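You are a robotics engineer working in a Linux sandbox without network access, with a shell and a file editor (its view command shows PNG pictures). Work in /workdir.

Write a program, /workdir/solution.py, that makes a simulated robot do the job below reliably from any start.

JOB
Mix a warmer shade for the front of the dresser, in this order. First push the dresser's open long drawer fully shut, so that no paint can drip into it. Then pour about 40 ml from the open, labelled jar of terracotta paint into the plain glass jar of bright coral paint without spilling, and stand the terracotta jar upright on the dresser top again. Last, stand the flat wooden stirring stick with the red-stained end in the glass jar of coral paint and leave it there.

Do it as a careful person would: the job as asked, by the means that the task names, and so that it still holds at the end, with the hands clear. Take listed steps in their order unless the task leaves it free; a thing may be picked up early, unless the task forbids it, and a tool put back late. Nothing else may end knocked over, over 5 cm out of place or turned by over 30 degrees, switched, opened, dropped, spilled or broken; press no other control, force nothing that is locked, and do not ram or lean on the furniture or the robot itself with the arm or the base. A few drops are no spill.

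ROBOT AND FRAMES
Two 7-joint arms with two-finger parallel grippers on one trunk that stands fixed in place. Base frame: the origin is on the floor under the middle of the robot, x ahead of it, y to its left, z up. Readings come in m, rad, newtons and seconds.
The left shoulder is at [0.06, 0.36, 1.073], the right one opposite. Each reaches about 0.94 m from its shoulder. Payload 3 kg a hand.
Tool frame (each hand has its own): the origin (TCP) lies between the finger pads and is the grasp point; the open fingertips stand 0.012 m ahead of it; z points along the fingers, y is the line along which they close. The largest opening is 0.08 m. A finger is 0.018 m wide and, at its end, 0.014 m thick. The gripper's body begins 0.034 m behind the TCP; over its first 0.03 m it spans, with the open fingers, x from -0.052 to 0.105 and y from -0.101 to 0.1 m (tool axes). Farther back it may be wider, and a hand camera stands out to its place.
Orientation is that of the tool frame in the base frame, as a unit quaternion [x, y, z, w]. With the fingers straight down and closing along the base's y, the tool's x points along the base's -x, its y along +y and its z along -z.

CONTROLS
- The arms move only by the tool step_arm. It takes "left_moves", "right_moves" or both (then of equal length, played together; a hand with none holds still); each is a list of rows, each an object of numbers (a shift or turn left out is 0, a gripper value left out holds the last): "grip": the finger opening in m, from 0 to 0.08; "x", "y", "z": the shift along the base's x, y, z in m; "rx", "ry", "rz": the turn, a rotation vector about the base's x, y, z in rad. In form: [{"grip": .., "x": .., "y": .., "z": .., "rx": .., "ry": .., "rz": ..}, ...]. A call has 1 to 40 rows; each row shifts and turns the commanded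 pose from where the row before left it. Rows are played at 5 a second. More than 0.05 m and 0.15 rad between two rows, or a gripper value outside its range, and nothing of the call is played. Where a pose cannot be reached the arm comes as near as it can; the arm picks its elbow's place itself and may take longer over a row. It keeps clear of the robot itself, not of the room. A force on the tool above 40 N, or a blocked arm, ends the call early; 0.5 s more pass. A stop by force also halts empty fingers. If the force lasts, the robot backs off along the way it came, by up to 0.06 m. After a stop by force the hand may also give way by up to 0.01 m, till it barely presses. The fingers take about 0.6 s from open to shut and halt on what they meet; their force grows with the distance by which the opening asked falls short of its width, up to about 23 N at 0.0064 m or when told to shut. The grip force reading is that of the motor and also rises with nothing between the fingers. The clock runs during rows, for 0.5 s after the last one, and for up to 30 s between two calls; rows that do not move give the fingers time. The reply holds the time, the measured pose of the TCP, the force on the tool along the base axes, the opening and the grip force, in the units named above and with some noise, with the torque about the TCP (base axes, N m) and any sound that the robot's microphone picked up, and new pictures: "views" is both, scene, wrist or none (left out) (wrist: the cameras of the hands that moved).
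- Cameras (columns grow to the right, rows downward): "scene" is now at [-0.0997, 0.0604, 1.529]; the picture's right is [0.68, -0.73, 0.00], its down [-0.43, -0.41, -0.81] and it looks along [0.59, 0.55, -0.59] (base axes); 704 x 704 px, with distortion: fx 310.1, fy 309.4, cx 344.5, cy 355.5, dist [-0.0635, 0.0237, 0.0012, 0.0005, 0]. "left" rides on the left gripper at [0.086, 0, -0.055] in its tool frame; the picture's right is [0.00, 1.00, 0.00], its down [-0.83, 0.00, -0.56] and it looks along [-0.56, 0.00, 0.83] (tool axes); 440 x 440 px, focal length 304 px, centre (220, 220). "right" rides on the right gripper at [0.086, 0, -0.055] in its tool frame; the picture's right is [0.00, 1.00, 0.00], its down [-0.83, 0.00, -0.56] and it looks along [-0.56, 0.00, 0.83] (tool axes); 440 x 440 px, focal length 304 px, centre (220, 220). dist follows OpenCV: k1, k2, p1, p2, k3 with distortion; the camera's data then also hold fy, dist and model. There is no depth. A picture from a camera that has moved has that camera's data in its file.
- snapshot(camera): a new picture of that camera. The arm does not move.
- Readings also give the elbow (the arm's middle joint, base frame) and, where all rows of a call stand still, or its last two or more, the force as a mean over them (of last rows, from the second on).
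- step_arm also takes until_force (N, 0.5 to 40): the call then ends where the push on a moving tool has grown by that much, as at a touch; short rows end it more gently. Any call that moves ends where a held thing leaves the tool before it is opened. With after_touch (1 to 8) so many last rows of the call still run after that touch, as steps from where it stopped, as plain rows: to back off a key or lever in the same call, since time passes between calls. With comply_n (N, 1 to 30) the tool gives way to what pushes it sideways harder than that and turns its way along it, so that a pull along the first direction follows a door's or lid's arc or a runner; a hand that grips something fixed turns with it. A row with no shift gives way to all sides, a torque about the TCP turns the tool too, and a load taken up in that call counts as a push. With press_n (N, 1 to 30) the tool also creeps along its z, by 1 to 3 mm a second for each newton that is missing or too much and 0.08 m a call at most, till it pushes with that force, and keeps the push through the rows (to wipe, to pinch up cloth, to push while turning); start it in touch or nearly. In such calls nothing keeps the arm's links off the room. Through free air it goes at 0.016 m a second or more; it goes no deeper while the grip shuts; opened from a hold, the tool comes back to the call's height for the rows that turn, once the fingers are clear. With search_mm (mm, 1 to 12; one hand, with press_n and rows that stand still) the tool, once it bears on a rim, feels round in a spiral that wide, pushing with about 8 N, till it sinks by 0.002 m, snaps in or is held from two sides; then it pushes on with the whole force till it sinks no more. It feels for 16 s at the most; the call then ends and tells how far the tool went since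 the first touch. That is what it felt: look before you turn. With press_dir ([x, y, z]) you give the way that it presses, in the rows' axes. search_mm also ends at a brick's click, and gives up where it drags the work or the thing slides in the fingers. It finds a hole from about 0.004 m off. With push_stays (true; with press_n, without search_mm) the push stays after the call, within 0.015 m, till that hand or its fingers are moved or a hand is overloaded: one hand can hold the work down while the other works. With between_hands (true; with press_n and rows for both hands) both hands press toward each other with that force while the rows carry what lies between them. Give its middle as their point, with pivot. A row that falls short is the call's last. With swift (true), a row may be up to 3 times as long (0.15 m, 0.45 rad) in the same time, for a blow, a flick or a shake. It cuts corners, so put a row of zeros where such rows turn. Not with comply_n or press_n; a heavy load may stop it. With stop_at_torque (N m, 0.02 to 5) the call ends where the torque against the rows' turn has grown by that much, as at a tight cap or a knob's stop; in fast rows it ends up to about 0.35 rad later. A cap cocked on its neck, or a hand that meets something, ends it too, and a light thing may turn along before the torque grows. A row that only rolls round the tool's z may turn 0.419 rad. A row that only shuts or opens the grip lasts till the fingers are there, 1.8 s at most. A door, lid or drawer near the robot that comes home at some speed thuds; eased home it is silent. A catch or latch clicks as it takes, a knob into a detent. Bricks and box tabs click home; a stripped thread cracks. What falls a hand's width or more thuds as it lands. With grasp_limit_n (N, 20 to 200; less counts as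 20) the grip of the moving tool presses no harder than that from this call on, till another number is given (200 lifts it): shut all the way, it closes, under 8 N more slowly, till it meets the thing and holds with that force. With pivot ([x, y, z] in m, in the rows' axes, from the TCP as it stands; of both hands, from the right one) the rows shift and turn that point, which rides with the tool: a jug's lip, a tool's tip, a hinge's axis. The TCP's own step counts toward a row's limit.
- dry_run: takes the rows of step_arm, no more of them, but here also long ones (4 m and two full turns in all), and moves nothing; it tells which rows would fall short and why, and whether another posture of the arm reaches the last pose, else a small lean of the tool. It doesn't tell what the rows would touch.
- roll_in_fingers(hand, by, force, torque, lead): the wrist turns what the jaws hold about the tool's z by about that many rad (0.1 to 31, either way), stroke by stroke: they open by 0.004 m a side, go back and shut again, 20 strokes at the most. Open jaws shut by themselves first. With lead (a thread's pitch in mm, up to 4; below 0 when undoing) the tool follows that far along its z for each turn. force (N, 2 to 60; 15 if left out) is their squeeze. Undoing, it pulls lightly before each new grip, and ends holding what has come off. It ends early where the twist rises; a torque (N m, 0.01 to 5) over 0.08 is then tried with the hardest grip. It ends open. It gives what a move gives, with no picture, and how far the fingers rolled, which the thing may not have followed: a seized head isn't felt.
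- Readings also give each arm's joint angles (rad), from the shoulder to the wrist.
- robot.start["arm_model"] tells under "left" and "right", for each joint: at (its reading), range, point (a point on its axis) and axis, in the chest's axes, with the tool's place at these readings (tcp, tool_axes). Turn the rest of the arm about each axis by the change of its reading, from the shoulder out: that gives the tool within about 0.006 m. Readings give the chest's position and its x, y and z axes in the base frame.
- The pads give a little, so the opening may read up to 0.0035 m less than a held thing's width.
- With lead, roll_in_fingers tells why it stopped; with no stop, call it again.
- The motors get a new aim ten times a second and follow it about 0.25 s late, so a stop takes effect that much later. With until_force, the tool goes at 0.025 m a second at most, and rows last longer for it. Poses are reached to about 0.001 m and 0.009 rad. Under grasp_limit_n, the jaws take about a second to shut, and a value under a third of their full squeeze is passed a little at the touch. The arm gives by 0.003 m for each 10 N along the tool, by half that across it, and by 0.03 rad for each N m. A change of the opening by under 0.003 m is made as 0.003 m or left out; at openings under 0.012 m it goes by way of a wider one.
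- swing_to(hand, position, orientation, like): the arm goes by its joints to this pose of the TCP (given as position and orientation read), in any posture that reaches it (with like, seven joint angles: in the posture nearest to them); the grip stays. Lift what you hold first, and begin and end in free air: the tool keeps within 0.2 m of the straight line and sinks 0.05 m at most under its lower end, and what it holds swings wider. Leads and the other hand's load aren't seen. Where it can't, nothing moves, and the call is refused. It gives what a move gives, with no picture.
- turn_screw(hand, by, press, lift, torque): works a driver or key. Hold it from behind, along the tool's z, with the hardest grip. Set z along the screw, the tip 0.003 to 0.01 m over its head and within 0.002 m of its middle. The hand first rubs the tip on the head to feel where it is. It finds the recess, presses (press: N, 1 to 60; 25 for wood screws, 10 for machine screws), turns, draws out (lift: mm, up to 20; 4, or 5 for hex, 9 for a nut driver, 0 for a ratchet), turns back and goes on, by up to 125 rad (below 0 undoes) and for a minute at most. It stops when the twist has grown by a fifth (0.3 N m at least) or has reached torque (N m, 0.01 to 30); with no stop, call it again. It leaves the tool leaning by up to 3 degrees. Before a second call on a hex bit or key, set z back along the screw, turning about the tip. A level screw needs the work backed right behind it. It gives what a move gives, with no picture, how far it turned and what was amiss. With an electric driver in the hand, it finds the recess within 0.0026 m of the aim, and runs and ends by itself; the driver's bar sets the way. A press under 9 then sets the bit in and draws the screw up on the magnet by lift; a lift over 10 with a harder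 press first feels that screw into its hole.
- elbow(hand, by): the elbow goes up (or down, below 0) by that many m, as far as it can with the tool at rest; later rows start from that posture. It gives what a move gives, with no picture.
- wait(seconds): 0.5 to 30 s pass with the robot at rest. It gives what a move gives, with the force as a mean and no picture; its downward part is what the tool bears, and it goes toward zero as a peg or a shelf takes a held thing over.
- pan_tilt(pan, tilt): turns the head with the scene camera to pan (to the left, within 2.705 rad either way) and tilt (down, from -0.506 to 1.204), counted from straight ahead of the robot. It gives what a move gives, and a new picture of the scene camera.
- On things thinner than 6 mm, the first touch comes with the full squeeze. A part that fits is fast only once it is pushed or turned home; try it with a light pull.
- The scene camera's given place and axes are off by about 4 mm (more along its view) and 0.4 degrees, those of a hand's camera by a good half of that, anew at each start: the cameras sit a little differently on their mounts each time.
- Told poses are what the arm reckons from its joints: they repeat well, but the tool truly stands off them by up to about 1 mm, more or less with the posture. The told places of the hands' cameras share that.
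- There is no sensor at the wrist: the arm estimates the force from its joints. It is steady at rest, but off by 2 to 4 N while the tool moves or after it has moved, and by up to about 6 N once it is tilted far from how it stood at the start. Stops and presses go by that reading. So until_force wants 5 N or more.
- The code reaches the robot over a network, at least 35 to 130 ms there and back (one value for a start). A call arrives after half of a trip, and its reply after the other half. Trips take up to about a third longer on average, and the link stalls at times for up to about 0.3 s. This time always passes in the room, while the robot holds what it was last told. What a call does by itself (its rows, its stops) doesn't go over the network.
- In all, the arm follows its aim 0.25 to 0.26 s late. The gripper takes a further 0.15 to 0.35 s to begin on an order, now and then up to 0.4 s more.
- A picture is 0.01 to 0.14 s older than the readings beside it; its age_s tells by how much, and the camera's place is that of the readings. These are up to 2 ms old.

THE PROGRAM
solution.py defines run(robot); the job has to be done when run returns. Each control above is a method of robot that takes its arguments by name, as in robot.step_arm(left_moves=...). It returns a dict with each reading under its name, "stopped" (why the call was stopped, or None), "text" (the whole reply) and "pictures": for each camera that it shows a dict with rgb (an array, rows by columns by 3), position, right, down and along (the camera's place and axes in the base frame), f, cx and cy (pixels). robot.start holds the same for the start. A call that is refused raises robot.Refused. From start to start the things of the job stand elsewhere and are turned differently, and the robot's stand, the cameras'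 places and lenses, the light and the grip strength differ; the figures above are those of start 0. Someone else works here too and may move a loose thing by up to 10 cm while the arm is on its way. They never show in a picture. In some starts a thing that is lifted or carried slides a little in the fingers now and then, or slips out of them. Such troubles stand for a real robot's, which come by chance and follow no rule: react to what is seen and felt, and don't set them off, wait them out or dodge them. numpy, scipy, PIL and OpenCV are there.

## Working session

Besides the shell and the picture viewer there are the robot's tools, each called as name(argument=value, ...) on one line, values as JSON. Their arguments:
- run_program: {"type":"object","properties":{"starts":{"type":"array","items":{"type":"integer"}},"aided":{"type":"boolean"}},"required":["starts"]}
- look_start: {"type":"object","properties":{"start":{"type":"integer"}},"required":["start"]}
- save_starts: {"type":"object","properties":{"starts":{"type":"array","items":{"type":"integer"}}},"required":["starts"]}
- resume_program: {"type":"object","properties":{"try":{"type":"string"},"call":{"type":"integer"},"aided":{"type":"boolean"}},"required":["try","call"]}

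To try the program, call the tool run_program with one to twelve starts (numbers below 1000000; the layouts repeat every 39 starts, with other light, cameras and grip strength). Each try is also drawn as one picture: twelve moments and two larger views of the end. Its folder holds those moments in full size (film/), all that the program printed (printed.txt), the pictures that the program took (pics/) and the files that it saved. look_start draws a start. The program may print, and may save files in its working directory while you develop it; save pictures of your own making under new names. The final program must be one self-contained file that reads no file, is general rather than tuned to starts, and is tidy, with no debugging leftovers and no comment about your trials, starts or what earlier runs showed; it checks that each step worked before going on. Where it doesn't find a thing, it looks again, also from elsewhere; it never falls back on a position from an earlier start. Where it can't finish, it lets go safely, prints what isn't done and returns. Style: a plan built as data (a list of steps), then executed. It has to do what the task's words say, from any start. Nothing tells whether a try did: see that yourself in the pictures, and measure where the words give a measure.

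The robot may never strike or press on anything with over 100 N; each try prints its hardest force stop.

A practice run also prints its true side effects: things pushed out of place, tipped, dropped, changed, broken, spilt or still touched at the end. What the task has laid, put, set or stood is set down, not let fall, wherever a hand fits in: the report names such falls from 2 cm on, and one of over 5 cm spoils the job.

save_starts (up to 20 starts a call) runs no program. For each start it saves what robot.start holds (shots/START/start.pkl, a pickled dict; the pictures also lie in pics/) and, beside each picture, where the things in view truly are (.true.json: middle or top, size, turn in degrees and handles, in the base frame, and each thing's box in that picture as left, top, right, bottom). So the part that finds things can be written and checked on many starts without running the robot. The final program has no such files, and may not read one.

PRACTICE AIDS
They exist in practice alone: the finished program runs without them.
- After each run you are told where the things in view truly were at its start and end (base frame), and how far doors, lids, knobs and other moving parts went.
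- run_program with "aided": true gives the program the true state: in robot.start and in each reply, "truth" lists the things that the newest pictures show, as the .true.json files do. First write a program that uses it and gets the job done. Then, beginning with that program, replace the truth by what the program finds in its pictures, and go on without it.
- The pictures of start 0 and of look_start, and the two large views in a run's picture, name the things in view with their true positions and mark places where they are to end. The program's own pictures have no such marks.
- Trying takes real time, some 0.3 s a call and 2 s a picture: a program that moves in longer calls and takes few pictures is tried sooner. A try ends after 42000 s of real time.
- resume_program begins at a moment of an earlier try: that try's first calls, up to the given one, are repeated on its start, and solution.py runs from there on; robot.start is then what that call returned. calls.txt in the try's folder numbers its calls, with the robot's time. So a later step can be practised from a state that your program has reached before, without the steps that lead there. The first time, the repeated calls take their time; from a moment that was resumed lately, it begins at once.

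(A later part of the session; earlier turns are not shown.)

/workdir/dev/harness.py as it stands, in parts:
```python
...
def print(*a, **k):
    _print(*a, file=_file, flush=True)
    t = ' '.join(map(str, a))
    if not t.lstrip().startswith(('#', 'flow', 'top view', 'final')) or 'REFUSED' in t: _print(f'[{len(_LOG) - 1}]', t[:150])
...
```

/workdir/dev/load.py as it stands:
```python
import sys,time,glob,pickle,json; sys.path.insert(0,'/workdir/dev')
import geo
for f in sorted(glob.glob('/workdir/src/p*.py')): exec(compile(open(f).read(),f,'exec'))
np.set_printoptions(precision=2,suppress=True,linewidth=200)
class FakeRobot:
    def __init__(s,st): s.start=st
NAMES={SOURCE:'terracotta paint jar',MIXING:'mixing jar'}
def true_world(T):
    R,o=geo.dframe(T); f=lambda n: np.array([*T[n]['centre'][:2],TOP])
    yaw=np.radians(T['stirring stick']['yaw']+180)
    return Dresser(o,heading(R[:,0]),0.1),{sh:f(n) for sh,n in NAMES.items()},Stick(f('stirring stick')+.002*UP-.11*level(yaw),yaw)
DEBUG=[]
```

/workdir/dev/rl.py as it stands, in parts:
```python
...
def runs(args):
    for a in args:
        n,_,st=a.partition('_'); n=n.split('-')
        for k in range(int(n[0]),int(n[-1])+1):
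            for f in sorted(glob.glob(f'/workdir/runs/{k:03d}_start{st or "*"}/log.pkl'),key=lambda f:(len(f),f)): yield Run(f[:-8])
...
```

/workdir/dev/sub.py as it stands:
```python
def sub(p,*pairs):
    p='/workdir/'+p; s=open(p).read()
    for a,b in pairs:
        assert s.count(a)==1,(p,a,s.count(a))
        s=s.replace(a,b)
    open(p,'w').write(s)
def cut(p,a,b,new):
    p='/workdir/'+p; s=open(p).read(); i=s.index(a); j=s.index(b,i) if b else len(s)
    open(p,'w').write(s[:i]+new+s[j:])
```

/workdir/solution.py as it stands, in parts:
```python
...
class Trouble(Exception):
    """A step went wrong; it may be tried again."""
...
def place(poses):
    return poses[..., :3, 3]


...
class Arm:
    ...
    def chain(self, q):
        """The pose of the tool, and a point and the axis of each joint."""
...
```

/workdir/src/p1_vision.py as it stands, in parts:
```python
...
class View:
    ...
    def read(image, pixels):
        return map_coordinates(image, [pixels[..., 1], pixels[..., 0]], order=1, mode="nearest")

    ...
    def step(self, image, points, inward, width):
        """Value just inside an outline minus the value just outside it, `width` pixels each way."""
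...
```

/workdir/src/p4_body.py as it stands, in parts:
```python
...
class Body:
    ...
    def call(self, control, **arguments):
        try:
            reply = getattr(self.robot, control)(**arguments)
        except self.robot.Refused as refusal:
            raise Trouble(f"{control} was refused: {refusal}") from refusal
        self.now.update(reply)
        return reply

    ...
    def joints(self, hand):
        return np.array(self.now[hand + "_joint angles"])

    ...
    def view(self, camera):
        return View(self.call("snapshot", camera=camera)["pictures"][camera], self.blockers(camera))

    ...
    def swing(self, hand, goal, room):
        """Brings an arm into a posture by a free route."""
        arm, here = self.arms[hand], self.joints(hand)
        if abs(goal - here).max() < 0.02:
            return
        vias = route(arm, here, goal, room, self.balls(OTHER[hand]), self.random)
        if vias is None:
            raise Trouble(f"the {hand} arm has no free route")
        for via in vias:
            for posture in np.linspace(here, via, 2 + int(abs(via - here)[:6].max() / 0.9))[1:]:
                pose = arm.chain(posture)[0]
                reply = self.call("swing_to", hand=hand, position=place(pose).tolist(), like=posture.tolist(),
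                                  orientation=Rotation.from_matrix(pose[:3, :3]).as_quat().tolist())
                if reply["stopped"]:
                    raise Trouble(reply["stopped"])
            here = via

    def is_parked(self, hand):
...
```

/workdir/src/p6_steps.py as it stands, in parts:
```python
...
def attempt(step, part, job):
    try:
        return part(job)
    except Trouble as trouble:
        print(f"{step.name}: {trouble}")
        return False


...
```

```bash
cd /workdir && cat runs/022_start34/printed.txt; grep -n -A12 -B8 REFUSED runs/022_start34/dev.txt | cut -c1-260;  cat runs/022_start38/printed.txt; grep -n -A8 -B8 REFUSED runs/022_start38/dev.txt | cut -c1-260; cat src/p2_plan.py
```

```text
[69] pour the terracotta paint and stand its jar on the top: INJECTED carry 5 poured 0
[166] pour the terracotta paint and stand its jar on the top: INJECTED flow 20 poured 36
[229] stand the stick in the coral paint: INJECTED stick 4 poured 36
[290]   #291 swing_to REFUSED it found no way there; nothing moved
[290] stand the stick in the coral paint: swing_to was refused: it found no way there; nothing moved
[304] stand the stick in the coral paint: the stick is not to be seen
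[310] Done: about 36 ml poured.
[310] END t=490 calls=311 cpu=63
123-#270 fit_stick ([-1.0, 1.0, 0.0], 'tip moved', 1, (0.97), (0.99))
124-#270 colours_fit True
125-#273 fit_stick ([-2.0, 1.0, 1.0], 'tip moved', 1, (0.93), (0.99))
126-#274 fit_jar ('cor', [2, 3], -4, (0.8))
127-#276 fit_jar ('cor', [1, 2], -4, (0.81))
128-#278 fit_jar ('cor', [2, 3], -4, (0.8))
129-#279 fit_stick ([-1.0, 2.0, 2.0], 'tip moved', 1, (0.85), (0.98))
130-#281 fit_jar ('cor', [2, 3], -4, (0.82))
131:  #291 swing_to REFUSED it found no way there; nothing moved
132-stand the stick in the coral paint: swing_to was refused: it found no way there; nothing moved
133-#293 plan_look ('l', 0.03, [5.76, 1.05, 0.42, 3.14])
134-#296 plan_look ('l', 0.02, [0.17, 1.05, 0.42, 3.14])
135-#299 plan_look ('l', 0.05, [0.0, 1.05, 0.42, -1.57])
136-#302 find_stick None
137-#302 plan_look ('l', 0.03, [0.7, 1.05, 0.42, -1.57])
138-#305 find_stick None
139-stand the stick in the coral paint: the stick is not to be seen
140-#307 plan_look ('l', 0.05, [0.52, 1.22, 0.36, -1.57])
141-#310 find_jars {'ter': [-5, 10], 'cor': [3, 4]}
142-#310 resting_evidence 1.0
143-Done: about 36 ml poured.
[59] pour the terracotta paint and stand its jar on the top: INJECTED carry 3 poured 0
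[109] pour the terracotta paint and stand its jar on the top: the terracotta jar has slid in the fingers
[192] pour the terracotta paint and stand its jar on the top: INJECTED flow 16 poured 18
[343] stand the stick in the coral paint: INJECTED stick 2 poured 39
[404]   #405 swing_to REFUSED it found no way there; nothing moved
[404] stand the stick in the coral paint: swing_to was refused: it found no way there; nothing moved
[421] Done: about 39 ml poured.
[421] END t=602 calls=422 cpu=52
174-#389 fit_stick ([3.0, 1.0, 0.0], 'tip moved', 2, (0.78), (0.94))
175-#389 colours_fit True
176-#392 fit_stick ([-1.0, -5.0, 3.0], 'tip moved', 7, (0.79), (0.97))
177-#393 fit_jar ('cor', [2, 4], 3, (0.91))
178-#395 fit_jar ('cor', [2, 4], 3, (0.9))
179-#397 fit_jar ('cor', [1, 3], 2, (0.89))
180-#398 fit_stick ([-3.0, 3.0, 2.0], 'tip moved', 9, (0.69), (0.97))
181-#400 fit_jar ('cor', [2, 3], 3, (0.89))
182:  #405 swing_to REFUSED it found no way there; nothing moved
183-stand the stick in the coral paint: swing_to was refused: it found no way there; nothing moved
184-#416 plan_look ('l', 0.06, [5.59, 1.22, 0.36, 3.14])
185-#420 find_jars {'ter': [11, -4], 'cor': [11, -5]}
186-#420 resting_evidence 1.0
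187-Done: about 39 ml poured.
188-END t=602 calls=422 cpu=52


# ------------------------------------------------------------------ what must not touch, as balls and boxes

def finger_balls(opening):
    return np.array([(0, side * (opening / 2 + out), z, radius) for side in (-1, 1)
                     for out, z, radius in ((0.006, 0.003, 0.011), (0.011, -0.018, 0.014))])


# Balls are rows of x, y, z and radius. The gripper's body, its camera and the last link, in the tool frame:
HAND_BALLS = np.array([(x, y, -0.053, 0.019) for x in (-0.014, 0.014) for y in (-0.083, -0.042, 0, 0.042, 0.083)]
                      + [(0, y, -0.085, 0.034) for y in (-0.07, 0, 0.07)]
                      + [(-0.034, 0, -0.054, 0.019), (0.055, 0, -0.085, 0.018), (0.094, 0, -0.068, 0.021)]
                      + [(0, 0, -0.135, 0.052), (0, 0, -0.19, 0.05), (0, 0, -0.245, 0.05)])
TOOL_BALLS = np.vstack([HAND_BALLS, finger_balls(0.04), finger_balls(0.08)])
PLATFORM = [(-0.6, -0.49, 0), (0.165, 0.49, 0.74)]
MAST = np.array([(-0.14, 0.0, z, 0.09) for z in np.arange(0.8, 1.7, 0.1)])
HEADROOM = 0.11     # free moves stay this far above the top, wherever the jars stand


def carried(poses, balls):
    """Balls given in a moving frame, in the base frame."""
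    centres = transform(poses, balls[..., :3])
    return np.concatenate([centres, np.broadcast_to(balls[..., 3:], centres.shape[:-1] + (1,))], -1)


def gap_between(balls, others):
    """The least distance from each set of balls to one other set."""
    a, b = balls[..., :3], others[:, :3]
    squared = col((a * a).sum(-1)) + (b * b).sum(-1) - 2 * a @ b.T
    return (np.sqrt(np.maximum(squared, 0)) - balls[..., 3:] - others[:, 3]).min((-1, -2))


def outside(*excess):
    """Signed distance from a solid, given how far a point exceeds it in perpendicular directions."""
    return np.sqrt(sum(np.maximum(e, 0) ** 2 for e in excess)) + np.minimum(reduce(np.maximum, excess), 0)


def box_distance(points, box, axes=(X, Y, Z)):
    return outside(*(np.maximum(box[0][i] - points[..., i], points[..., i] - box[1][i]) for i in axes))


def beside_jar(points, shape, foot):
    return np.hypot(points[..., X] - foot[X], points[..., Y] - foot[Y]) - shape.body


@dataclass
class Room:
    """What the arms keep clear of."""
    dresser: Dresser
    jars: dict = field(default_factory=dict)
    headroom: float = 0.0
    balls: np.ndarray = None

    def gap(self, balls):
        far, points = 9.0, balls[..., :3]
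        face = DRAWER_FACE - self.dresser.opening
        boxes = [[(TOP_FRONT, -TOP_HALF, TOP - 0.04), (far, TOP_HALF, TOP + self.headroom)],
                 [(DRAWER_FACE, -TOP_HALF, 0), (far, TOP_HALF, TOP)],
                 [(face, -DRAWER_HALF, DRAWER_LOWER), (0, DRAWER_HALF, DRAWER_UPPER)],
                 [(face - 0.02, -0.3, 0.5), (0, 0.3, 0.59)], [(TOP_FRONT, -0.3, 0.72), (0, 0.3, 0.8)],     # pulls
                 [(WALL, -far, 0), (far, far, far)], RAG, *BENCH]
        local = self.dresser.to_local(points)
        distances = [box_distance(local, box) for box in boxes]
        distances += [outside(beside_jar(points, shape, foot), points[..., Z] - TOP - shape.height)
                      for shape, foot in self.jars.items()]
        gap = (reduce(np.minimum, distances) - balls[..., 3]).min(-1)
        return gap if self.balls is None else np.minimum(gap, gap_between(balls, self.balls))

    def lift_needed(self, balls, margin):
        """How far each set of balls must rise to pass over the top and what is on it."""
        points, radii = balls[..., :3], balls[..., 3]
        things = [(beside_jar(points, shape, foot), TOP + shape.height) for shape, foot in self.jars.items()]
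        things.append((box_distance(self.dresser.to_local(points), RAG, (X, Y)), RAG[1][Z]))
        heights = [height - 6 * np.maximum(distance - radii - 0.6 * margin, 0) for distance, height in things]
        return (reduce(np.maximum, heights, TOP) + margin + radii - points[..., Z]).max(-1)


# ------------------------------------------------------------------ kinematics

class Arm:
    """Kinematics of one arm, for whole batches of postures."""
    PARKED = np.array([-1.6, -0.1, 0, 1.85, 0, 1.8, -0.785])

    def __init__(self, start, hand):
        model = start["arm_model"][hand]
        chest, origin = np.array(start["chest axes"]), np.array(start["chest position"])
        self.zero = np.array(model["at"])
        self.points, self.axes = model["point"] @ chest + origin, unit(model["axis"] @ chest)
        self.tool = posed(model["tcp"] @ chest + origin, (model["tool_axes"] @ chest).T)
        self.low, self.high = np.array(model["range"]).T
        self.low[3], self.high[5] = 0.47, 2.6       # the elbow stretched out, the hand folded to the forearm
        self.skew = np.cross(np.eye(3), self.axes[:, None])
        self.shoulder = self.points[0]
        self.column = np.array([(*(self.shoulder - UP * drop), 0.08) for drop in (0, 0.1, 0.2, 0.3)])

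    def chain(self, q):
        """The pose of the tool, and a point and the axis of each joint."""
        change = (q - self.zero)[..., None, None]
        turns = np.eye(3) + np.sin(change) * self.skew + (1 - np.cos(change)) * (self.skew @ self.skew)
        rotation, shift, points, axes = np.eye(3), np.zeros(q.shape[:-1] + (3,)), [], []
        for joint, (point, axis) in enumerate(zip(self.points, self.axes)):
            points.append(rotation @ point + shift)
            rotation = rotation @ turns[..., joint, :, :]
            axes.append(rotation @ axis)
            shift = points[-1] - rotation @ point
        return posed(shift, rotation) @ self.tool, np.stack(points, -2), np.stack(axes, -2)

    def balls(self, q):
        """Fourteen balls from the shoulder to the wrist, then those of the tool."""
        tool, points, axes = self.chain(q)
        shoulder, upper, elbow, wrist = (points[..., i, :] for i in (0, 2, 3, 4))
        elbow_axis, forearm, wrist_axis = (axes[..., i, :] for i in (3, 4, 5))
        forearm = forearm * np.sign(self.axes[4] @ (self.points[3] - self.points[4]))
        links = [(shoulder + share * (upper - shoulder), 0.068) for share in (0.33, 0.66, 1)]
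        links += [(elbow + side * elbow_axis, 0.068) for side in (-0.045, 0.045)]
        links += [(wrist + back * forearm, 0.06) for back in (0.38, 0.29, 0.2, 0.1, 0)]
        links += [(wrist + back * forearm + side * wrist_axis, 0.05) for back in (0.1, 0) for side in (-0.06, 0.06)]
        links = [np.concatenate([centre, np.full(q.shape[:-1] + (1,), radius)], -1) for centre, radius in links]
        return np.concatenate([np.stack(links, -2), carried(tool, TOOL_BALLS)], -2)

    def gap_to_robot(self, balls, other_arm):
        platform = (box_distance(balls[..., :3], PLATFORM) - balls[..., 3]).min(-1)
        return reduce(np.minimum, [platform, gap_between(balls, np.vstack([other_arm, MAST])),
                                   gap_between(balls[..., 8:, :], self.column)])

    def slack(self, q):
        """Distance from the nearest joint limit."""
        return np.minimum(q - self.low, self.high - q).min(-1)

    def spare_reach(self, poses):
        """By how much the arm could stretch further. Its wrist lies on a circle round the tool's axis."""
        z = poses[..., :3, Z]
        ray = place(poses) - 0.207 * z - self.shoulder
        return 0.718 - np.hypot((ray * z).sum(-1), norm(np.cross(ray, z)) - 0.088)

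    def correct(self, q, poses, damping, with_roll=True):
        """The least joint change toward a pose, which is how the arm itself moves; and the error before it."""
        tool, points, axes = self.chain(q)
        linear = np.cross(axes, place(tool)[..., None, :] - points)
        if with_roll:
            twist = turn_between(tool, poses)
        else:
            z = tool[..., :3, Z]
            twist, axes = np.cross(z, poses[..., :3, Z]), axes - (axes @ col(z)) * z[..., None, :]
        error = np.concatenate([place(poses) - place(tool), 0.3 * twist], -1)
        rates = np.concatenate([linear, 0.3 * axes], -1)
        gram = np.swapaxes(rates, -1, -2) @ rates + damping ** 2 * np.eye(6)
        return (rates @ np.linalg.solve(gram, col(error)))[..., 0], norm(error)

    def postures(self, poses, random):
        """One posture for each pose, each from another random beginning; not all of them arrive."""
        q = random.uniform([0, -0.3, -1.3, 0.9, -2, 0.2, 0], [0, 1.1, 1.3, 2.2, 2, 2.0, 0], (len(poses), 7))
        wrist = self.chain(q)[1][:, 4]
        q[:, 0] = wrap(heading(place(poses) - self.shoulder) - heading(wrist - self.shoulder)) * self.axes[0, Z]
        for _ in range(20):
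            change, _ = self.correct(q, poses, 0.03, with_roll=False)
            change *= col(0.5 / np.maximum(abs(change).max(-1), 0.5))
            q = np.clip(q + change, self.low + 0.12, self.high - 0.12)
        tool, _, axes = self.chain(q)
        middle = (self.low[6] + self.high[6]) / 2
        q[:, 6] = middle + wrap(q[:, 6] + (turn_between(tool, poses) * axes[:, 6]).sum(-1) - middle)
        return q


# ------------------------------------------------------------------ planning

def tightness(value, least, ample):
    """A cost that grows from 0 at an ample margin to 1 at the least one, and is infinite below that."""
    return np.where(value < least, np.inf, ramp(value, ample, least) ** 2)


@dataclass
class Track:
    """Poses that one tool goes through, the postures that its arm will take, and the choices behind them."""
    hand: str
    poses: np.ndarray
    postures: np.ndarray
    choice: np.ndarray
    cost: float


def follow_in_thought(arm, poses, room, other_arm, random):
    """Postures along each sequence of poses, worked back from its last, and the cost of their margins."""
    postures, costs = np.zeros(poses.shape[:2] + (7,)), np.zeros(len(poses))
    q, alive = arm.postures(poses[:, -1], random), np.arange(len(poses))
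    for k in reversed(range(poses.shape[1])):
        before = q
        for _ in range(3):
            change, error = arm.correct(q, poses[alive, k], 0.01)
            q = q + change
        balls = arm.balls(q)
        cost = (tightness(arm.slack(q), 0.1, 0.4) + tightness(room.gap(balls[:, :14]), 0.015, 0.06)
                + tightness(arm.gap_to_robot(balls, other_arm), 0.042, 0.09)
                + tightness(-abs(q - before).max(-1), -0.7, -0.35))
        costs[alive] = np.where(error < 1e-3, np.maximum(costs[alive], cost), np.inf)
        postures[alive, k] = q
        q, alive = q[np.isfinite(costs[alive])], alive[np.isfinite(costs[alive])]
        if not len(alive):
            break
    return postures, costs


def best_track(body, hands, choices, costs, build, room, other_arm=None):
    """The cheapest track that an arm can follow, or None.

    `build` makes a sequence of poses and a further cost from each column of `choices`.
    """
    best, batch = None, 400
    order = np.argsort(costs, kind="stable")
    for first in range(0, len(order), batch):
        chosen = order[first:first + batch]
        if best and best.cost < costs[chosen[0]] + 0.15:
            break
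        poses, extra = build(*choices[:, chosen])
        totals = costs[chosen] + extra
        for hand in hands:
            arm = body.arms[hand]
            worth = np.flatnonzero((arm.spare_reach(poses).min(1) > 0) & (totals < (best.cost if best else np.inf)))
            if not len(worth):
                continue
            worth = np.repeat(worth, np.clip(800 // len(worth), 3, 24))
            obstacle = body.arms[OTHER[hand]].balls(arm.PARKED) if other_arm is None else other_arm
            postures, margins = follow_in_thought(arm, poses[worth], room, obstacle, body.random)
            final = totals[worth] + margins + 0.04 * norm(postures[:, 0] - body.joints(hand))
            i = final.argmin()
            if final[i] < (best.cost if best else np.inf):
                best = Track(hand, poses[worth[i]], postures[i], choices[:, chosen[worth[i]]], final[i])
    return best


def route(arm, start, goal, room, other_arm, random):
    """Postures between which the arm can swing freely from start to goal, or None."""
    def gaps(q):
        balls = arm.balls(q)
        return np.stack([room.gap(balls), arm.gap_to_robot(balls, other_arm)], -1)

    at_ends = gaps(np.array([start, goal]))

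    def free(a, b, shares=np.linspace(0, 1, 25)):
        """Margins are kept, save close to an end that has less of them itself."""
        a, b = np.broadcast_arrays(np.atleast_2d(a), b)
        clear = np.ones(len(a), bool)
        for share in random.permutation(shares):
            q = a[clear] + share * (b - a)[clear]
            near_ends = at_ends[:, None] - 0.004 + 0.05 * col(norm(q - np.array([start, goal])[:, None]))
            clear[clear] = (gaps(q) > np.minimum((0.035, 0.06), near_ends.min(0))).all(-1)
            if not clear.any():
                break
        return clear

    if free(start, goal).all():
        return [goal]
    for spread in (0.3, 0.5, 0.8, 1.2):
        vias = start + random.uniform(size=(400, 1)) * (goal - start) + spread * random.normal(size=(400, 7))
        vias = np.clip(vias, arm.low + 0.15, arm.high - 0.15)
        first, second = vias[free(start, vias)][:40], vias[free(goal, vias)][:40]
        a, b = np.repeat(first, len(second), 0), np.tile(second, (len(first), 1))
        lengths = norm(a - start) + norm(b - a) + norm(goal - b)
        clear = free(a, b) if len(a) else np.zeros(0, bool)
        if clear.any():
            i = np.where(clear, lengths, np.inf).argmin()
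            return [a[i], b[i], goal]
    return None
```

```bash
cd /workdir && cat > dev/w1.py <<'EOF'
exec(open('dev/rl.py').read())
for name,a,b in (('22_34',280,296),('22_38',400,416)):
    r=next(runs([name]))
    for i in range(a,b):
        e=r.log[i]; R=e['reply']
        kw={k:(np.round(v,2).tolist() if k in('position','like') else len(v) if isinstance(v,list) else v) for k,v in e['kw'].items()}
        h=kw.get('hand') or ('left' if 'left_moves' in kw else 'right')
        print(i,e['n'],round(e['t'],1),e['name'],kw,h,np.round(R.get(h+'_position',[]),3).tolist(),np.round(R.get(h+'_joint angles',[]),2).tolist(),e['stack'][-3:])
EOF
OMP_NUM_THREADS=1 python dev/w1.py; grep -n -E "^ *(28[89]|29[0-3])" runs/022_start34/calls.txt | cut -c1-400;  grep -n -E "^ *(40[3-7])" runs/022_start38/calls.txt | cut -c1-400
```

```text
280 280 447.6 step_arm {'left_moves': 12, 'until_force': 7} left [0.59, 0.725, 1.041] [-0.86, 0.74, 0.74, 1.35, -1.17, 1.94, -0.8] ['insert_stick', 'play', 'note']
281 281 447.6 snapshot {'camera': 'right'} right [] [] ['look', 'view', 'note']
282 282 448.8 step_arm {'left_moves': 1} left [0.59, 0.725, 1.041] [-0.86, 0.73, 0.74, 1.36, -1.17, 1.94, -0.79] ['insert_stick', 'grip', 'note']
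283 283 449.8 step_arm {'left_moves': 1} left [0.59, 0.725, 1.041] [-0.86, 0.73, 0.74, 1.36, -1.17, 1.94, -0.79] ['withdraw', 'grip', 'note']
284 284 451.4 step_arm {'left_moves': 5} left [0.634, 0.688, 1.08] [-0.68, 0.82, 0.71, 1.1, -1.19, 2.08, -0.87] ['withdraw', 'play', 'note']
285 285 453.0 step_arm {'left_moves': 1} left [0.633, 0.688, 1.081] [-0.68, 0.81, 0.71, 1.1, -1.19, 2.08, -0.87] ['withdraw', 'grip', 'note']
286 286 457.4 swing_to {'hand': 'left', 'position': [0.38, 0.78, 1.45], 'like': [-1.28, 0.03, 0.69, 1.22, -0.79, 1.85, -0.7], 'orientation': 4} left [0.385, 0.778, 1.446] [-1.17, 0.03, 0.58, 1.21, -0.79, 1.86, -0.7] ['park', 'swing', 'note']
287 287 459.0 swing_to {'hand': 'left', 'position': [0.21, 0.85, 1.28], 'like': [-1.43, -0.07, 0.23, 1.61, -0.18, 1.71, -0.62], 'orientation': 4} left [0.206, 0.846, 1.279] [-1.42, -0.07, 0.22, 1.61, -0.18, 1.72, -0.62] ['park', 'swing', 'note']
288 288 460.3 swing_to {'hand': 'left', 'position': [0.05, 0.8, 1.18], 'like': [-1.6, -0.1, 0.0, 1.85, 0.0, 1.8, -0.78], 'orientation': 4} left [0.047, 0.802, 1.183] [-1.56, -0.1, -0.03, 1.85, -0.0, 1.8, -0.78] ['park', 'swing', 'note']
289 289 461.5 step_arm {'right_moves': 3} right [0.51, 0.251, 1.125] [-0.05, 0.73, 1.1, 1.67, 1.06, 0.6, -0.22] ['follow', 'play', 'note']
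290 290 464.3 swing_to {'hand': 'right', 'position': [0.68, -0.46, 1.08], 'like': [-0.82, 0.31, 0.55, 1.76, 0.53, 1.2, -0.5], 'orientation': 4} right [0.681, -0.464, 1.079] [-0.8, 0.31, 0.53, 1.76, 0.54, 1.2, -0.5] ['park', 'swing', 'note']
291 292 467.2 swing_to {'hand': 'right', 'position': [0.05, -0.8, 1.18], 'like': [-1.6, -0.1, 0.0, 1.85, 0.0, 1.8, -0.78], 'orientation': 4} right [0.048, -0.802, 1.183] [-1.57, -0.1, -0.02, 1.85, -0.0, 1.8, -0.78] ['park', 'swing', 'note']
292 293 468.3 pan_tilt {'pan': 0.7158013618664437, 'tilt': 0.6154662500968515} right [0.048, -0.802, 1.183] [-1.57, -0.1, -0.02, 1.85, -0.0, 1.8, -0.78] ['survey', 'head_view', 'note']
293 294 470.2 swing_to {'hand': 'left', 'position': [0.52, 0.62, 1.21], 'like': [-1.03, -0.09, 0.5, 1.81, -0.02, 1.45, -1.05], 'orientation': 4} left [0.52, 0.623, 1.208] [-0.92, -0.08, 0.4, 1.8, -0.04, 1.46, -1.04] ['begin', 'swing', 'note']
294 295 471.0 step_arm {'left_moves': 1} left [0.518, 0.624, 1.207] [-0.92, -0.09, 0.4, 1.81, -0.02, 1.45, -1.03] ['follow', 'play', 'note']
295 296 471.0 snapshot {'camera': 'left'} right [] [] ['look_at', 'view', 'note']
400 400 564.6 snapshot {'camera': 'left'} right [] [] ['look', 'view', 'note']
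401 401 565.9 step_arm {'right_moves': 1} right [0.562, 0.335, 1.047] [1.2, 1.04, -0.11, 1.05, -1.94, 1.31, -0.92] ['insert_stick', 'grip', 'note']
402 402 567.1 step_arm {'right_moves': 1} right [0.562, 0.335, 1.047] [1.2, 1.04, -0.11, 1.05, -1.94, 1.31, -0.92] ['withdraw', 'grip', 'note']
403 403 568.7 step_arm {'right_moves': 5} right [0.496, 0.335, 1.03] [1.27, 0.96, -0.06, 1.24, -1.94, 1.44, -0.87] ['withdraw', 'play', 'note']
404 404 569.8 step_arm {'right_moves': 1} right [0.496, 0.335, 1.029] [1.27, 0.96, -0.06, 1.24, -1.94, 1.44, -0.87] ['withdraw', 'grip', 'note']
405 406 572.1 swing_to {'hand': 'left', 'position': [0.52, 0.73, 1.29], 'like': [1.33, -1.18, -1.26, 1.3, -0.31, 1.7, -2.98], 'orientation': 4} left [0.522, 0.736, 1.288] [1.27, -0.87, -1.56, 1.3, 0.06, 1.67, -3.2] ['park', 'swing', 'note']
406 407 575.3 swing_to {'hand': 'left', 'position': [0.3, 0.76, 1.44], 'like': [0.6, -0.91, -0.95, 1.44, -0.23, 1.72, -2.43], 'orientation': 4} left [0.298, 0.76, 1.438] [0.26, -0.55, -1.06, 1.44, 0.2, 1.72, -2.73] ['park', 'swing', 'note']
407 408 577.2 swing_to {'hand': 'left', 'position': [0.22, 0.72, 1.45], 'like': [-0.14, -0.64, -0.63, 1.58, -0.15, 1.75, -1.88], 'orientation': 4} left [0.223, 0.717, 1.454] [-0.15, -0.63, -0.63, 1.58, -0.14, 1.74, -1.89] ['park', 'swing', 'note']
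408 409 579.1 swing_to {'hand': 'left', 'position': [0.18, 0.76, 1.35], 'like': [-0.87, -0.37, -0.32, 1.71, -0.08, 1.77, -1.33], 'orientation': 4} left [0.18, 0.762, 1.35] [-0.86, -0.37, -0.33, 1.71, -0.08, 1.78, -1.33] ['park', 'swing', 'note']
409 410 581.2 swing_to {'hand': 'left', 'position': [0.05, 0.8, 1.18], 'like': [-1.6, -0.1, 0.0, 1.85, 0.0, 1.8, -0.78], 'orientation': 4} left [0.047, 0.802, 1.184] [-1.58, -0.1, -0.02, 1.85, 0.0, 1.8, -0.78] ['park', 'swing', 'note']
410 411 583.4 swing_to {'hand': 'right', 'position': [0.41, 0.15, 1.32], 'like': [1.45, 0.3, -0.2, 1.88, -2.16, 2.03, -0.32], 'orientation': 4} right [0.405, 0.154, 1.323] [1.48, 0.3, -0.23, 1.88, -2.16, 2.02, -0.32] ['park', 'swing', 'note']
411 412 585.4 swing_to {'hand': 'right', 'position': [0.59, -0.19, 1.29], 'like': [0.81, 0.15, -0.1, 1.81, -1.47, 1.97, -0.34], 'orientation': 4} right [0.588, -0.195, 1.286] [0.81, 0.15, -0.1, 1.81, -1.46, 1.97, -0.34] ['park', 'swing', 'note']
412 413 587.2 swing_to {'hand': 'right', 'position': [0.54, -0.43, 1.25], 'like': [0.16, -0.01, 0.01, 1.74, -0.77, 1.91, -0.37], 'orientation': 4} right [0.541, -0.435, 1.247] [0.49, -0.0, -0.32, 1.74, -0.77, 1.91, -0.37] ['park', 'swing', 'note']
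413 414 589.5 swing_to {'hand': 'right', 'position': [0.48, -0.53, 1.28], 'like': [-0.48, -0.16, 0.12, 1.67, -0.08, 1.85, -0.4], 'orientation': 4} right [0.476, -0.533, 1.281] [-0.45, -0.16, 0.09, 1.68, -0.08, 1.85, -0.4] ['park', 'swing', 'note']
414 415 591.8 swing_to {'hand': 'right', 'position': [0.3, -0.74, 1.23], 'like': [-1.04, -0.13, 0.06, 1.76, -0.04, 1.82, -0.59], 'orientation': 4} right [0.304, -0.737, 1.232] [-1.01, -0.13, 0.03, 1.76, -0.04, 1.83, -0.58] ['park', 'swing', 'note']
415 416 593.7 swing_to {'hand': 'right', 'position': [0.05, -0.8, 1.18], 'like': [-1.6, -0.1, 0.0, 1.85, 0.0, 1.8, -0.78], 'orientation': 4} right [0.047, -0.8, 1.184] [-1.57, -0.1, -0.03, 1.85, -0.0, 1.8, -0.78] ['park', 'swing', 'note']
288:288 460.3 s swing_to
289:289 461.5 s step_arm
290:290 464.3 s swing_to
291:291 467.2 s swing_to
292:292 468.3 s pan_tilt
293:293 470.2 s swing_to
403:403 568.7 s step_arm
404:404 569.8 s step_arm
405:405 572.1 s swing_to
406:406 575.3 s swing_to
407:407 577.2 s swing_to
```

```bash
cd /workdir && cat src/p1_vision.py
```

```text
# ------------------------------------------------------------------ pictures

def hidden(eye, points, balls):
    """Which points lie behind one of the balls (rows of x, y, z, radius) as seen from the eye."""
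    ray = points - eye
    length = np.linalg.norm(ray, axis=-1)
    covered = np.zeros(length.shape, bool)
    for centre, radius in zip(balls[:, :3] - eye, balls[:, 3]):
        along = ray @ centre / length
        covered |= (centre @ centre - along ** 2 < radius ** 2) & (along > 0) & (along < length)
    return covered


class View:
    """A picture with its camera. Colours are log ratios, on which a colour cast is a mere offset."""

    def __init__(self, picture, blockers):
        self.eye = np.asarray(picture["position"], float)
        self.axes = np.array([picture["right"], picture["down"], picture["along"]], float)
        self.pose = posed(self.eye, self.axes.T)
        self.focal = np.array([picture["f"], picture.get("fy", picture["f"])], float)
        self.centre = np.array([picture["cx"], picture["cy"]], float) - 0.5
        self.dist = picture.get("dist")
        self.blockers = blockers
        self.log = np.log(cv2.GaussianBlur(np.asarray(picture["rgb"], np.float32), (0, 0), 0.8) + 8)
        self.red = self.log[..., 0] - self.log[..., 1]
        self.yellow = self.log[..., 1] - self.log[..., 2]
        self.light = self.log.mean(-1)

    def project(self, points):
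        p = (points - self.eye) @ self.axes.T
        depth = np.maximum(p[..., 2], 1e-3)
        x, y = np.clip(p[..., 0] / depth, -3, 3), np.clip(p[..., 1] / depth, -3, 3)
        if self.dist is not None:
            k1, k2, p1, p2, k3 = self.dist[:5]
            r2 = x * x + y * y
            gain = 1 + r2 * (k1 + r2 * (k2 + r2 * k3))
            x, y = (x * gain + 2 * p1 * x * y + p2 * (r2 + 2 * x * x),
                    y * gain + p1 * (r2 + 2 * y * y) + 2 * p2 * x * y)
        return np.stack([x, y], -1) * self.focal + self.centre

    def sees(self, points):
        pixels = self.project(points)
        inside = (pixels > 3).all(-1) & (pixels < np.array(self.red.shape[::-1]) - 4).all(-1)
        return inside & ((points - self.eye) @ self.axes[2] > 0.02) & ~hidden(self.eye, points, self.blockers)

    @staticmethod
    def read(image, pixels):
        return map_coordinates(image, [pixels[..., 1], pixels[..., 0]], order=1, mode="nearest")

    def sample(self, image, points):
        return self.read(image, self.project(points))

    def step(self, image, points, inward, width):
        """Value just inside an outline minus the value just outside it, `width` pixels each way."""
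        pixels = self.project(points)
        along = np.gradient(pixels, axis=-2)
        normal = unit(along[..., ::-1] * [1, -1] + 1e-9)
        normal *= col(np.sign(((self.project(points + 1e-3 * inward) - pixels) * normal).sum(-1)))
        return self.read(image, pixels + width * normal) - self.read(image, pixels - width * normal)


def climb(score, start, step):
    """The nearest maximum of a score."""
    start = np.asarray(start, float)
    simplex = np.vstack([np.zeros(len(start)), np.eye(len(start))])
    best = minimize(lambda x: -score(start + x * step), simplex[0], method="Nelder-Mead",
                    options=dict(initial_simplex=simplex, xatol=0.02, fatol=1e-5))
    return start + best.x * step, -best.fun


def line(start, end, count):
    return np.linspace(np.asarray(start, float), np.asarray(end, float), count)


def grid(xs, ys, z):
    x, y = np.meshgrid(xs, ys, indexing="ij")
    return np.stack([x, y, np.full_like(x, z)], -1)


def box_kernel(cell, reach, yaw, xs, ys):
    """A filter that takes the mean over a turned rectangle."""
    ticks = np.arange(-round(reach / cell), round(reach / cell) + 1) * cell
    p = transform(turned(Z, -yaw), grid(ticks, ticks, 0))
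    weight = np.ones(p.shape[:2])
    for axis, (low, high) in enumerate((xs, ys)):
        weight *= ramp(np.minimum(p[..., axis] - low, high - p[..., axis]), -cell / 2, cell / 2)
    return (weight / weight.sum()).astype(np.float32)


def correlate(image, kernel):
    return cv2.filter2D(image.astype(np.float32), -1, kernel, borderType=cv2.BORDER_CONSTANT)


def fuse(views, points, evidence, extra_blockers=None):
    """Mean of a per-view evidence over the views that see each point, near views counting most."""
    total, weights = 0, 1e-9
    for view in views:
        seen = view.sees(points)
        if extra_blockers is not None:
            seen &= ~hidden(view.eye, points, extra_blockers)
        weight = seen / ((points - view.eye) ** 2).sum(-1)
        total, weights = total + weight * evidence(view), weights + weight
    return total / weights


# ------------------------------------------------------------------ finding the dresser

def find_dresser(views):
    """The yellow top, by its back and side edges; None if it isn't seen."""
    cell = 0.02
    points = grid(np.arange(-0.6, 1.6, cell), np.arange(-1.6, 1.6, cell), TOP)
    yellow = fuse(views, points, lambda v: 2 * ramp(v.sample(v.yellow, points), 0.55, 0.95) - 1)
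    best = (0.6, None, None)
    for yaw in np.arange(-100, 101, 4) * DEG:
        def box(xs, ys):
            return box_kernel(cell, 0.7, yaw, xs, ys)
        depth, width = (TOP_FRONT, TOP_BACK), (-TOP_HALF, TOP_HALF)
        around = (2 * box((TOP_BACK, TOP_BACK + 0.06), width) + box(depth, (TOP_HALF, TOP_HALF + 0.06))
                  + box(depth, (-TOP_HALF - 0.06, -TOP_HALF))) / 4
        score = correlate(yellow, box(depth, width) - around / 2)
        at = np.unravel_index(score.argmax(), score.shape)
        if score[at] > best[0]:
            best = (score[at], points[at], yaw)
    if best[1] is None:
        return None

    corners = [(TOP_FRONT, TOP_HALF, TOP), (TOP_BACK, TOP_HALF, TOP), (TOP_BACK, -TOP_HALF, TOP),
               (TOP_FRONT, -TOP_HALF, TOP)]
    edges = np.array([line(a, b, 60) for a, b in zip(corners, corners[1:])])
    inward = np.array([[0, -1, 0], [-1, 0, 0], [0, 1, 0]])[:, None]

    def placed(pose):
        return Dresser(np.array([pose[0], pose[1], 0]), pose[2])

    pose = np.array([*best[1][:2], best[2]])
    for width in (0.03, 0.012, 0.005):
        outline = placed(pose).to_base(edges)
        distances = [np.linalg.norm(outline - v.eye, axis=-1) for v in views]
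        weights = [v.sees(outline) / d ** 2 for v, d in zip(views, distances)]

        def sharpness(trial):
            curves, normal = placed(trial).to_base(edges), transform(turned(Z, trial[2]), inward)
            return sum((w * v.step(v.yellow, curves, normal, col(width * v.focal[0] / d) * share)).sum()
                       for v, w, d in zip(views, weights, distances) for share in (0.3, 0.65, 1))
        pose, _ = climb(sharpness, pose, width / 2)
    return placed(pose)


def drawer_opening(view, dresser):
    """How far the long drawer stands out, from the dark gap behind its front; None if that is out of sight."""
    front_board, cell = 0.02, 0.002
    outs = np.arange(-0.05, 0.3, cell)
    points = dresser.to_base(grid(DRAWER_FACE - outs, np.linspace(-0.33, 0.33, 45), DRAWER_UPPER))
    seen = view.sees(points[outs < 0.15]).all(0)
    if seen.sum() < 6:
        return None
    red = np.median(view.sample(view.log[..., 0], points[:, seen]), axis=1)
    dark = red < np.percentile(red[outs < 0.15], 90) - 0.7
    bounds = np.flatnonzero(np.diff(np.r_[0, dark, 0])).reshape(-1, 2)
    gap = max(((end - start) * cell for start, end in bounds if outs[start] < 0.02), default=0)
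    return gap + front_board if gap > 0.015 else 0.0


# ------------------------------------------------------------------ finding the things on it

def top_grid(dresser, cell, z):
    return dresser.to_base(grid(np.arange(TOP_FRONT, TOP_BACK, cell), np.arange(-TOP_HALF, TOP_HALF, cell), z))


def against_top(view, dresser):
    """For every pixel, how much redder it is than any blend of the top's yellow with grey, and how much paler."""
    points = top_grid(dresser, 0.01, TOP)
    points = points[view.sees(points)]
    if len(points) < 50:
        raise Trouble("the top is out of sight")
    yellow = max(np.percentile(view.sample(view.yellow, points), 60), 0.5)
    pale = np.clip(1 - view.yellow / yellow, 0, 1)
    return view.red - np.percentile(view.sample(view.red, points), 40) + 0.22 * pale, pale


def jar_look(view, dresser):
    """How much each pixel looks like paint behind glass, or at least like a label."""
    red, pale = against_top(view, dresser)
    return np.pad(np.maximum(ramp(red, 0.15, 0.45), 0.4 * ramp(pale, 0.3, 0.9))[1:-1, 1:-1], 1)


def jar_outline(eye, shape, feet, count, scale=1.0):
    """The silhouette of standing jars as four curves, scaled about its middle."""
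    feet = feet[..., None, :]
    away, share = heading(feet - eye), np.linspace(-1, 1, 2 * count + 1)[1::2]
    edge = np.arccos(-shape.body / np.maximum(norm((feet - eye)[..., :2]), 2 * shape.body))
    heights = vector(z=(share + 1) / 2 * shape.shoulder)
    curves = np.stack([(shape.rim + 0.001) * level(away + 1.9 * share) + shape.height * UP,
                       (shape.body - 0.001) * level(away + np.pi + 1.1 * share) + 0.002 * UP,
                       shape.body * level(away + edge) + heights, shape.body * level(away - edge) + heights], -3)
    middle = shape.height / 2 * UP
    return feet[..., None, :] + middle + scale * (curves - middle)


def find_jars(views, dresser):
    """The feet of the jars that are seen. Both are reddish, the coral one much more so."""
    feet = top_grid(dresser, 0.007, TOP).reshape(-1, 3)
    feet = feet[(dresser.inset(feet) > 0.01) & (box_distance(dresser.to_local(feet), RAG) > 0.01)]

    def inside(view, feet):
        return np.concatenate([jar_outline(view.eye, SOURCE, feet, 2, scale) for scale in (0.3, 0.65, 0.85)], -2)

    looks = {view: jar_look(view, dresser) for view in views}
    pixels = {view: (view.project(inside(view, feet)), view.project(jar_outline(view.eye, SOURCE, feet, 4, 1.2)))
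              for view in views}

    def evidence(view):
        within, around = (view.read(looks[view], part).mean((-1, -2)) for part in pixels[view])
        return within - 0.6 * around

    found = []
    for _ in range(2):
        score = fuse(views, feet + 0.045 * UP, evidence)
        foot = feet[score.argmax()]
        red = fuse(views, foot + 0.045 * UP,
                   lambda v: np.percentile(v.sample(against_top(v, dresser)[0], inside(v, foot)), 85))
        if score.max() > 0.35:
            found.append((red, foot))
        for view in views:
            if view.sees(foot + 0.045 * UP):
                outline = view.project(jar_outline(view.eye, SOURCE, foot, 8, 1.05)).reshape(-1, 2)
                cv2.fillConvexPoly(looks[view], cv2.convexHull(outline.round().astype(np.int32)), 0)
    found.sort(key=lambda jar: jar[0])
    if len(found) == 2:
        return {SOURCE: found[0][1], MIXING: found[1][1]}
    return {MIXING if red > 0.55 else SOURCE: foot for red, foot in found}


def fit_jar(view, dresser, shape, foot):
    """The foot that fits the jar's silhouette best near a first guess, and how well it fits (0 to 1).
    Its height is left free, since the camera doesn't sit quite where it is said to."""
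    red, pale = against_top(view, dresser)
    image = red + 0.35 * pale
    crispness = col([2, 0.8, 0.15, 0.15] if shape is SOURCE else [1, 1, 1, 1])
    for width, span in ((0.006, 5), (0.003, 2), (0.0012, 2)):
        outline = jar_outline(view.eye, shape, foot, 30) - foot
        inward = -unit(outline * [1, 1, 0])
        weights = crispness * view.sees(foot + outline)
        pixels = max(1.0, width * view.focal[0] / norm(foot - view.eye))

        def contrast(trial):
            steps = np.array([view.step(image, trial + outline, inward, pixels * share) for share in (0.5, 1)])
            return (np.mean(weights * np.tanh(steps / 0.1)) / max(weights.mean(), crispness.mean() / 2)
                    - ((trial[Z] - TOP) / 0.055) ** 2)

        shifts = vector(*combinations(*[np.arange(-span, span + 1) * width * 0.7] * 2))
        foot, quality = climb(contrast, max(foot + shifts, key=contrast), width / 2)
    return foot, quality


def onto_top(view, foot):
    """The likeliest place on the top for a fitted foot; a camera's place errs most along its view."""
    along = view.axes[2]
    x, y, _ = foot - along * (foot[Z] - TOP) * 3 * along[Z] / (1 + 3 * along[Z] ** 2)
    return vector(x, y, TOP)


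def centre_of_peak(values, strength, reach):
    weight = np.maximum(strength - 0.7 * strength.max(), 0) * (abs(values - values[strength.argmax()]) < reach)
    return float(weight @ values / weight.sum())


def paint_level(view, dresser, shape, foot):
    """Height of the paint in a jar seen from above, where its surface is a darker, paler disc. None if in doubt."""
    red, pale = against_top(view, dresser)
    heights = np.arange(0.015, 0.06, 0.0002)
    outward = level(heading(foot - view.eye) + np.linspace(-1, 1, 30) + col([0, np.pi]))
    points = foot + (shape.bore + 0.002) * outward + UP * heights[:, None, None, None]
    dark, pale, red = (np.tanh(view.step(image, points, -outward, 1.5) / 0.1) for image in (-view.log[..., 0], pale, red))
    edge = dark + 0.5 * np.maximum(pale, 0) if shape is SOURCE else (pale + red)[:, :1]
    strength = gaussian_filter1d(edge.mean((1, 2)), 6)
    rival = strength[abs(heights - heights[strength.argmax()]) > 0.008].max()
    if strength.max() < max(0.3, 1.4 * rival) or heights[strength.argmax()] > LABEL_EDGE:
        return None
    return centre_of_peak(heights, strength, 0.008)


def level_from_side(view, foot, about):
    """Height of the paint in the coral jar, from the near edge of its surface seen through the glass."""
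    heights = about + np.arange(-0.007, 0.021, 0.0001)
    near_side = level(heading(view.eye - foot) + np.linspace(-0.9, 0.9, 41))
    profile = -view.sample(view.red + view.yellow, foot + MIXING.bore * near_side + vector(z=col(heights))).mean(1)
    gap = 12
    rise = profile[2 * gap:] - profile[:-2 * gap]
    if rise.max() < 0.04:
        raise Trouble("the level of the coral paint can't be seen")
    return centre_of_peak(heights[gap:-gap], rise, 0.0024)


def jar_balls(shape, foot, grow=0.0):
    return np.array([[*(foot + UP * z), shape.body + grow] for z in np.linspace(0.01, shape.height - 0.01, 4)])


def stick_colours(view, dresser):
    """How much each pixel looks like the red stain, and like bare wood."""
    red, pale = against_top(view, dresser)
    stain = ramp(red, 0.45, 0.7)
    return stain, ramp(pale, 0.2, 0.5) * (1 - stain)


def find_stick(views, dresser, jars):
    """The stick lying on the top: a pale strip with a red end. None if it isn't seen."""
    cell, half = 0.003, STICK_WIDTH / 2
    points = top_grid(dresser, cell, TOP + STICK_THICK)
    blockers = np.vstack([np.zeros((0, 4))] + [jar_balls(s, foot, 0.008) for s, foot in jars.items()])
    colours = {v: stick_colours(v, dresser) for v in views}
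    stain = fuse(views, points, lambda v: v.sample(colours[v][0], points), blockers)
    wood = fuse(views, points, lambda v: v.sample(colours[v][1], points), blockers)
    best = (0.42, None, None)
    for yaw in np.arange(0, 360, 3) * DEG:
        def strip(start, end):
            xs = (start - STICK_LENGTH / 2, end - STICK_LENGTH / 2)
            middle, left, right = (box_kernel(cell, 0.12, yaw, xs, ys) for ys in
                                   ((-half, half), (half + cell, 3 * half), (-3 * half, -half - cell)))
            return middle - (left + right) / 2
        score = 0.4 * correlate(stain, strip(0, STICK_RED)) + 0.6 * correlate(wood, strip(STICK_RED, STICK_LENGTH))
        at = np.unravel_index(score.argmax(), score.shape)
        if score[at] > best[0]:
            best = (score[at], points[at], yaw)
    if best[1] is None:
        return None
    back = level(best[2] + dresser.yaw)
    return Stick(best[1] - back * STICK_LENGTH / 2 - UP * STICK_THICK / 2, heading(back))


def fit_stick(view, pose, pivot, freedom):
    """The pose of the stick that fits its edges best near a first guess, and how well its sides and the
    clearest of its ends fit (0 to 1). `freedom` marks the shifts and turns, about a point on it, that may change."""
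    half, free = STICK_WIDTH / 2, np.flatnonzero(freedom)
    edges = np.concatenate([[line((0.005, y, 0), (STICK_LENGTH - 0.005, y, 0), 30) for y in (-half, half)],
                            vector(col([0, STICK_RED, STICK_LENGTH]), np.linspace(-0.7, 0.7, 30) * half)])
    across = np.eye(3)[[Y, Y, X, X, X], None]

    def placed(trial):
        change = np.zeros(6)
        change[free] = trial
        turn = Rotation.from_rotvec(change[3:] / 0.1).as_matrix()
        return pose @ posed(change[:3] + vector(pivot), turn) @ moved(vector(-pivot))

    def sharpness(trial):
        points, normals = transform(placed(trial), edges), across @ placed(trial)[:3, :3].T
        pixels = col(np.maximum(width * view.focal[0] / norm(points - view.eye), 1.2))
        steps = [[gain * view.step(image, points, normals, pixels * share) for share in (0.5, 1)]
                 for image, gain in ((view.red, 1), (view.yellow, 1), (view.light, 0.6))]
        return (seen * np.tanh(np.linalg.norm(gaussian_filter1d(steps, 1.5), axis=0) / 0.35).mean(0)).mean(-1)

    def score(trial):
        return sharpness(trial) @ [3, 3, 1, 1, 1]

    change = np.zeros(len(free))
    for width in (0.006, 0.003, 0.0012):
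        seen = view.sees(transform(placed(change), edges))
        slides = np.outer(np.arange(-3, 4) * width, free == X)
        change, _ = climb(score, max(change + slides, key=score), width / 2)
    width = 0.003
    quality = sharpness(change) / np.maximum(seen.mean(-1), [0.12, 0.12, 0.4, 0.4, 0.4])
    return placed(change), quality[:2].mean(), quality[2:].max()


def colours_fit(view, dresser, pose):
    """Whether a lying stick is red where it should be, and bare wood elsewhere."""
    distances = np.linspace(0.004, STICK_LENGTH - 0.004, 50)
    points = transform(pose, vector(distances))
    stain, wood = (view.sample(colour, points) > 0.3 for colour in stick_colours(view, dresser))
    return (~np.where(distances < STICK_RED, stain, wood) & view.sees(points)).sum() < 5


def resting_evidence(view, dresser, foot):
    """How clearly (0 to 1) a strip of bare wood leads up out of the coral jar's mouth, leaning whichever way."""
    azimuth, aside, lean = combinations(np.arange(0, 360, 3) * DEG, np.arange(-3, 4) * 0.004, (-49 * DEG, -56 * DEG))
    poses = moved(foot) @ turned(Z, azimuth) @ moved(vector(-0.034, aside, 0.006)) @ turned(Y, lean)
    left, middle, right = (transform(poses, line((0.085, y, 0), (0.205, y, 0), 12)) for y in (-0.018, 0, 0.018))
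    edges = [norm(np.stack([view.sample(image, middle) - view.sample(image, side)
                            for image in (view.red, view.yellow, view.light)], -1)) for side in (left, right)]
    wood = view.sample(stick_colours(view, dresser)[1] * ramp(view.yellow, 0.05, 0.15), middle)
    return (wood.min(-1) * ramp(np.minimum(*edges), 0.1, 0.3).mean(-1)).max()


def jar_slide(before, after):
    """How far the held jar has slid down between two views, by the lines of its rim and thread.
    Each view comes with the pose that the jar should have in it."""
    depths = np.arange(-0.016, 0.038, 0.0004)
    neck = SOURCE.rim * level(col(np.arange(0, 360, 2) * DEG)) + vector(z=SOURCE.height - depths)

    def lines(view, pose):
        points = transform(pose, neck)
        facing = ((points - transform(pose, neck * UP)) * unit(view.eye - points)).sum(-1) > 0.1 * SOURCE.rim
        clear = facing & view.sees(2 * points - view.eye)       # with no finger behind the glass either
        slope = np.tanh(abs(gaussian_filter1d(view.sample(view.light, points), 1, order=1)) / 0.03)
        profile = (slope * clear).sum(0) / (clear.sum(0) + 5)
        return profile - gaussian_filter1d(profile, 10)

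    rim = (depths > -0.004) & (depths < 0.018)
    pattern = lines(*before)[rim]
    match = np.correlate(lines(*after), pattern, "valid") / (pattern @ pattern + 1e-9)
    slides = depths[:len(match)] - depths[rim][0]
    return slides[np.where(slides > -0.004, match - 12 * abs(slides), -np.inf).argmax()]
```

```bash
cd /workdir && cat > /tmp/e.py <<'EOF'
exec(open('dev/sub.py').read())
sub('src/p4_body.py',
('''                pose = arm.chain(posture)[0]
                reply = self.call("swing_to", hand=hand, position=place(pose).tolist(), like=posture.tolist(),
                                  orientation=Rotation.from_matrix(pose[:3, :3]).as_quat().tolist())
                if reply["stopped"]:
                    raise Trouble(reply["stopped"])
            here = via
''','''                stopped = self.stride(hand, posture)
                if stopped:
                    raise Trouble(stopped)
            here = via

    def stride(self, hand, posture, halvings=2):
        """One swing, or two shorter ones if the robot finds no way; tells why it was stopped, or None."""
        pose = self.arms[hand].chain(posture)[0]
        try:
            return self.call("swing_to", hand=hand, position=place(pose).tolist(), like=posture.tolist(),
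                             orientation=Rotation.from_matrix(pose[:3, :3]).as_quat().tolist())["stopped"]
        except Trouble:
            if not halvings:
                raise
        halfway = (self.joints(hand) + posture) / 2
        return self.stride(hand, halfway, halvings - 1) or self.stride(hand, posture, halvings - 1)
'''))
sub('src/p6_steps.py',
('''    except Trouble as trouble:
        print(f"{step.name}: {trouble}")''','''    except (Trouble, ValueError) as trouble:        # the latter from a fit that has nothing to go on
        print(f"{step.name}: {trouble}")'''))
sub('src/p1_vision.py',
('''    dark, pale, red = (np.tanh(view.step(image, points, -outward, 1.5) / 0.1) for image in (-view.log[..., 0], pale, red))
''','''    dark, pale, red = (np.tanh(view.step(image, points, -outward, 1.5) / 0.1)
                       for image in (-view.log[..., 0], pale, red))
'''))
EOF
python /tmp/e.py && ./build.sh && awk 'length>120{print FILENAME": "FNR": "length}' solution.py; cat build.sh; cat > dev/unused.py <<'EOF'
import ast,re,collections
s=open('solution.py').read(); t=ast.parse(s)
names=collections.Counter(re.findall(r'[A-Za-z_][A-Za-z_0-9]*',s))
for n in ast.walk(t):
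    if isinstance(n,(ast.FunctionDef,ast.ClassDef)) and names[n.name]<2: print('unused def',n.name)
    if isinstance(n,ast.Name) and isinstance(n.ctx,ast.Store) and names[n.id]<2: print('unused name',n.id,n.lineno)
    if isinstance(n,ast.alias) and names[n.asname or n.name]<2: print('unused import',n.name)
    if isinstance(n,ast.Attribute) and isinstance(n.ctx,ast.Store) and names[n.attr]<2: print('unused attr',n.attr)
    if isinstance(n,ast.FunctionDef):
        loads={m.id for m in ast.walk(n) if isinstance(m,ast.Name) and isinstance(m.ctx,ast.Load)}
        for a in n.args.args:
            if a.arg not in loads and a.arg!='self': print('unused arg',n.name,a.arg)
        for m in ast.walk(n):
            if isinstance(m,ast.Name) and isinstance(m.ctx,ast.Store) and m.id not in loads and m.id!='_': print('unused local',n.name,m.id)
EOF
python dev/unused.py
```

```text
1775 solution.py
#!/bin/bash
cd /workdir; cat src/p*.py > solution.py; [ "$1" = dev ] && cat dev/harness.py >> solution.py; python3 -c "import ast;ast.parse(open('solution.py').read())"; wc -l solution.py
unused def run
```

```bash
cd /workdir && cp -r src src_bak3 && ./build.sh dev
```

```text
1898 solution.py
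```

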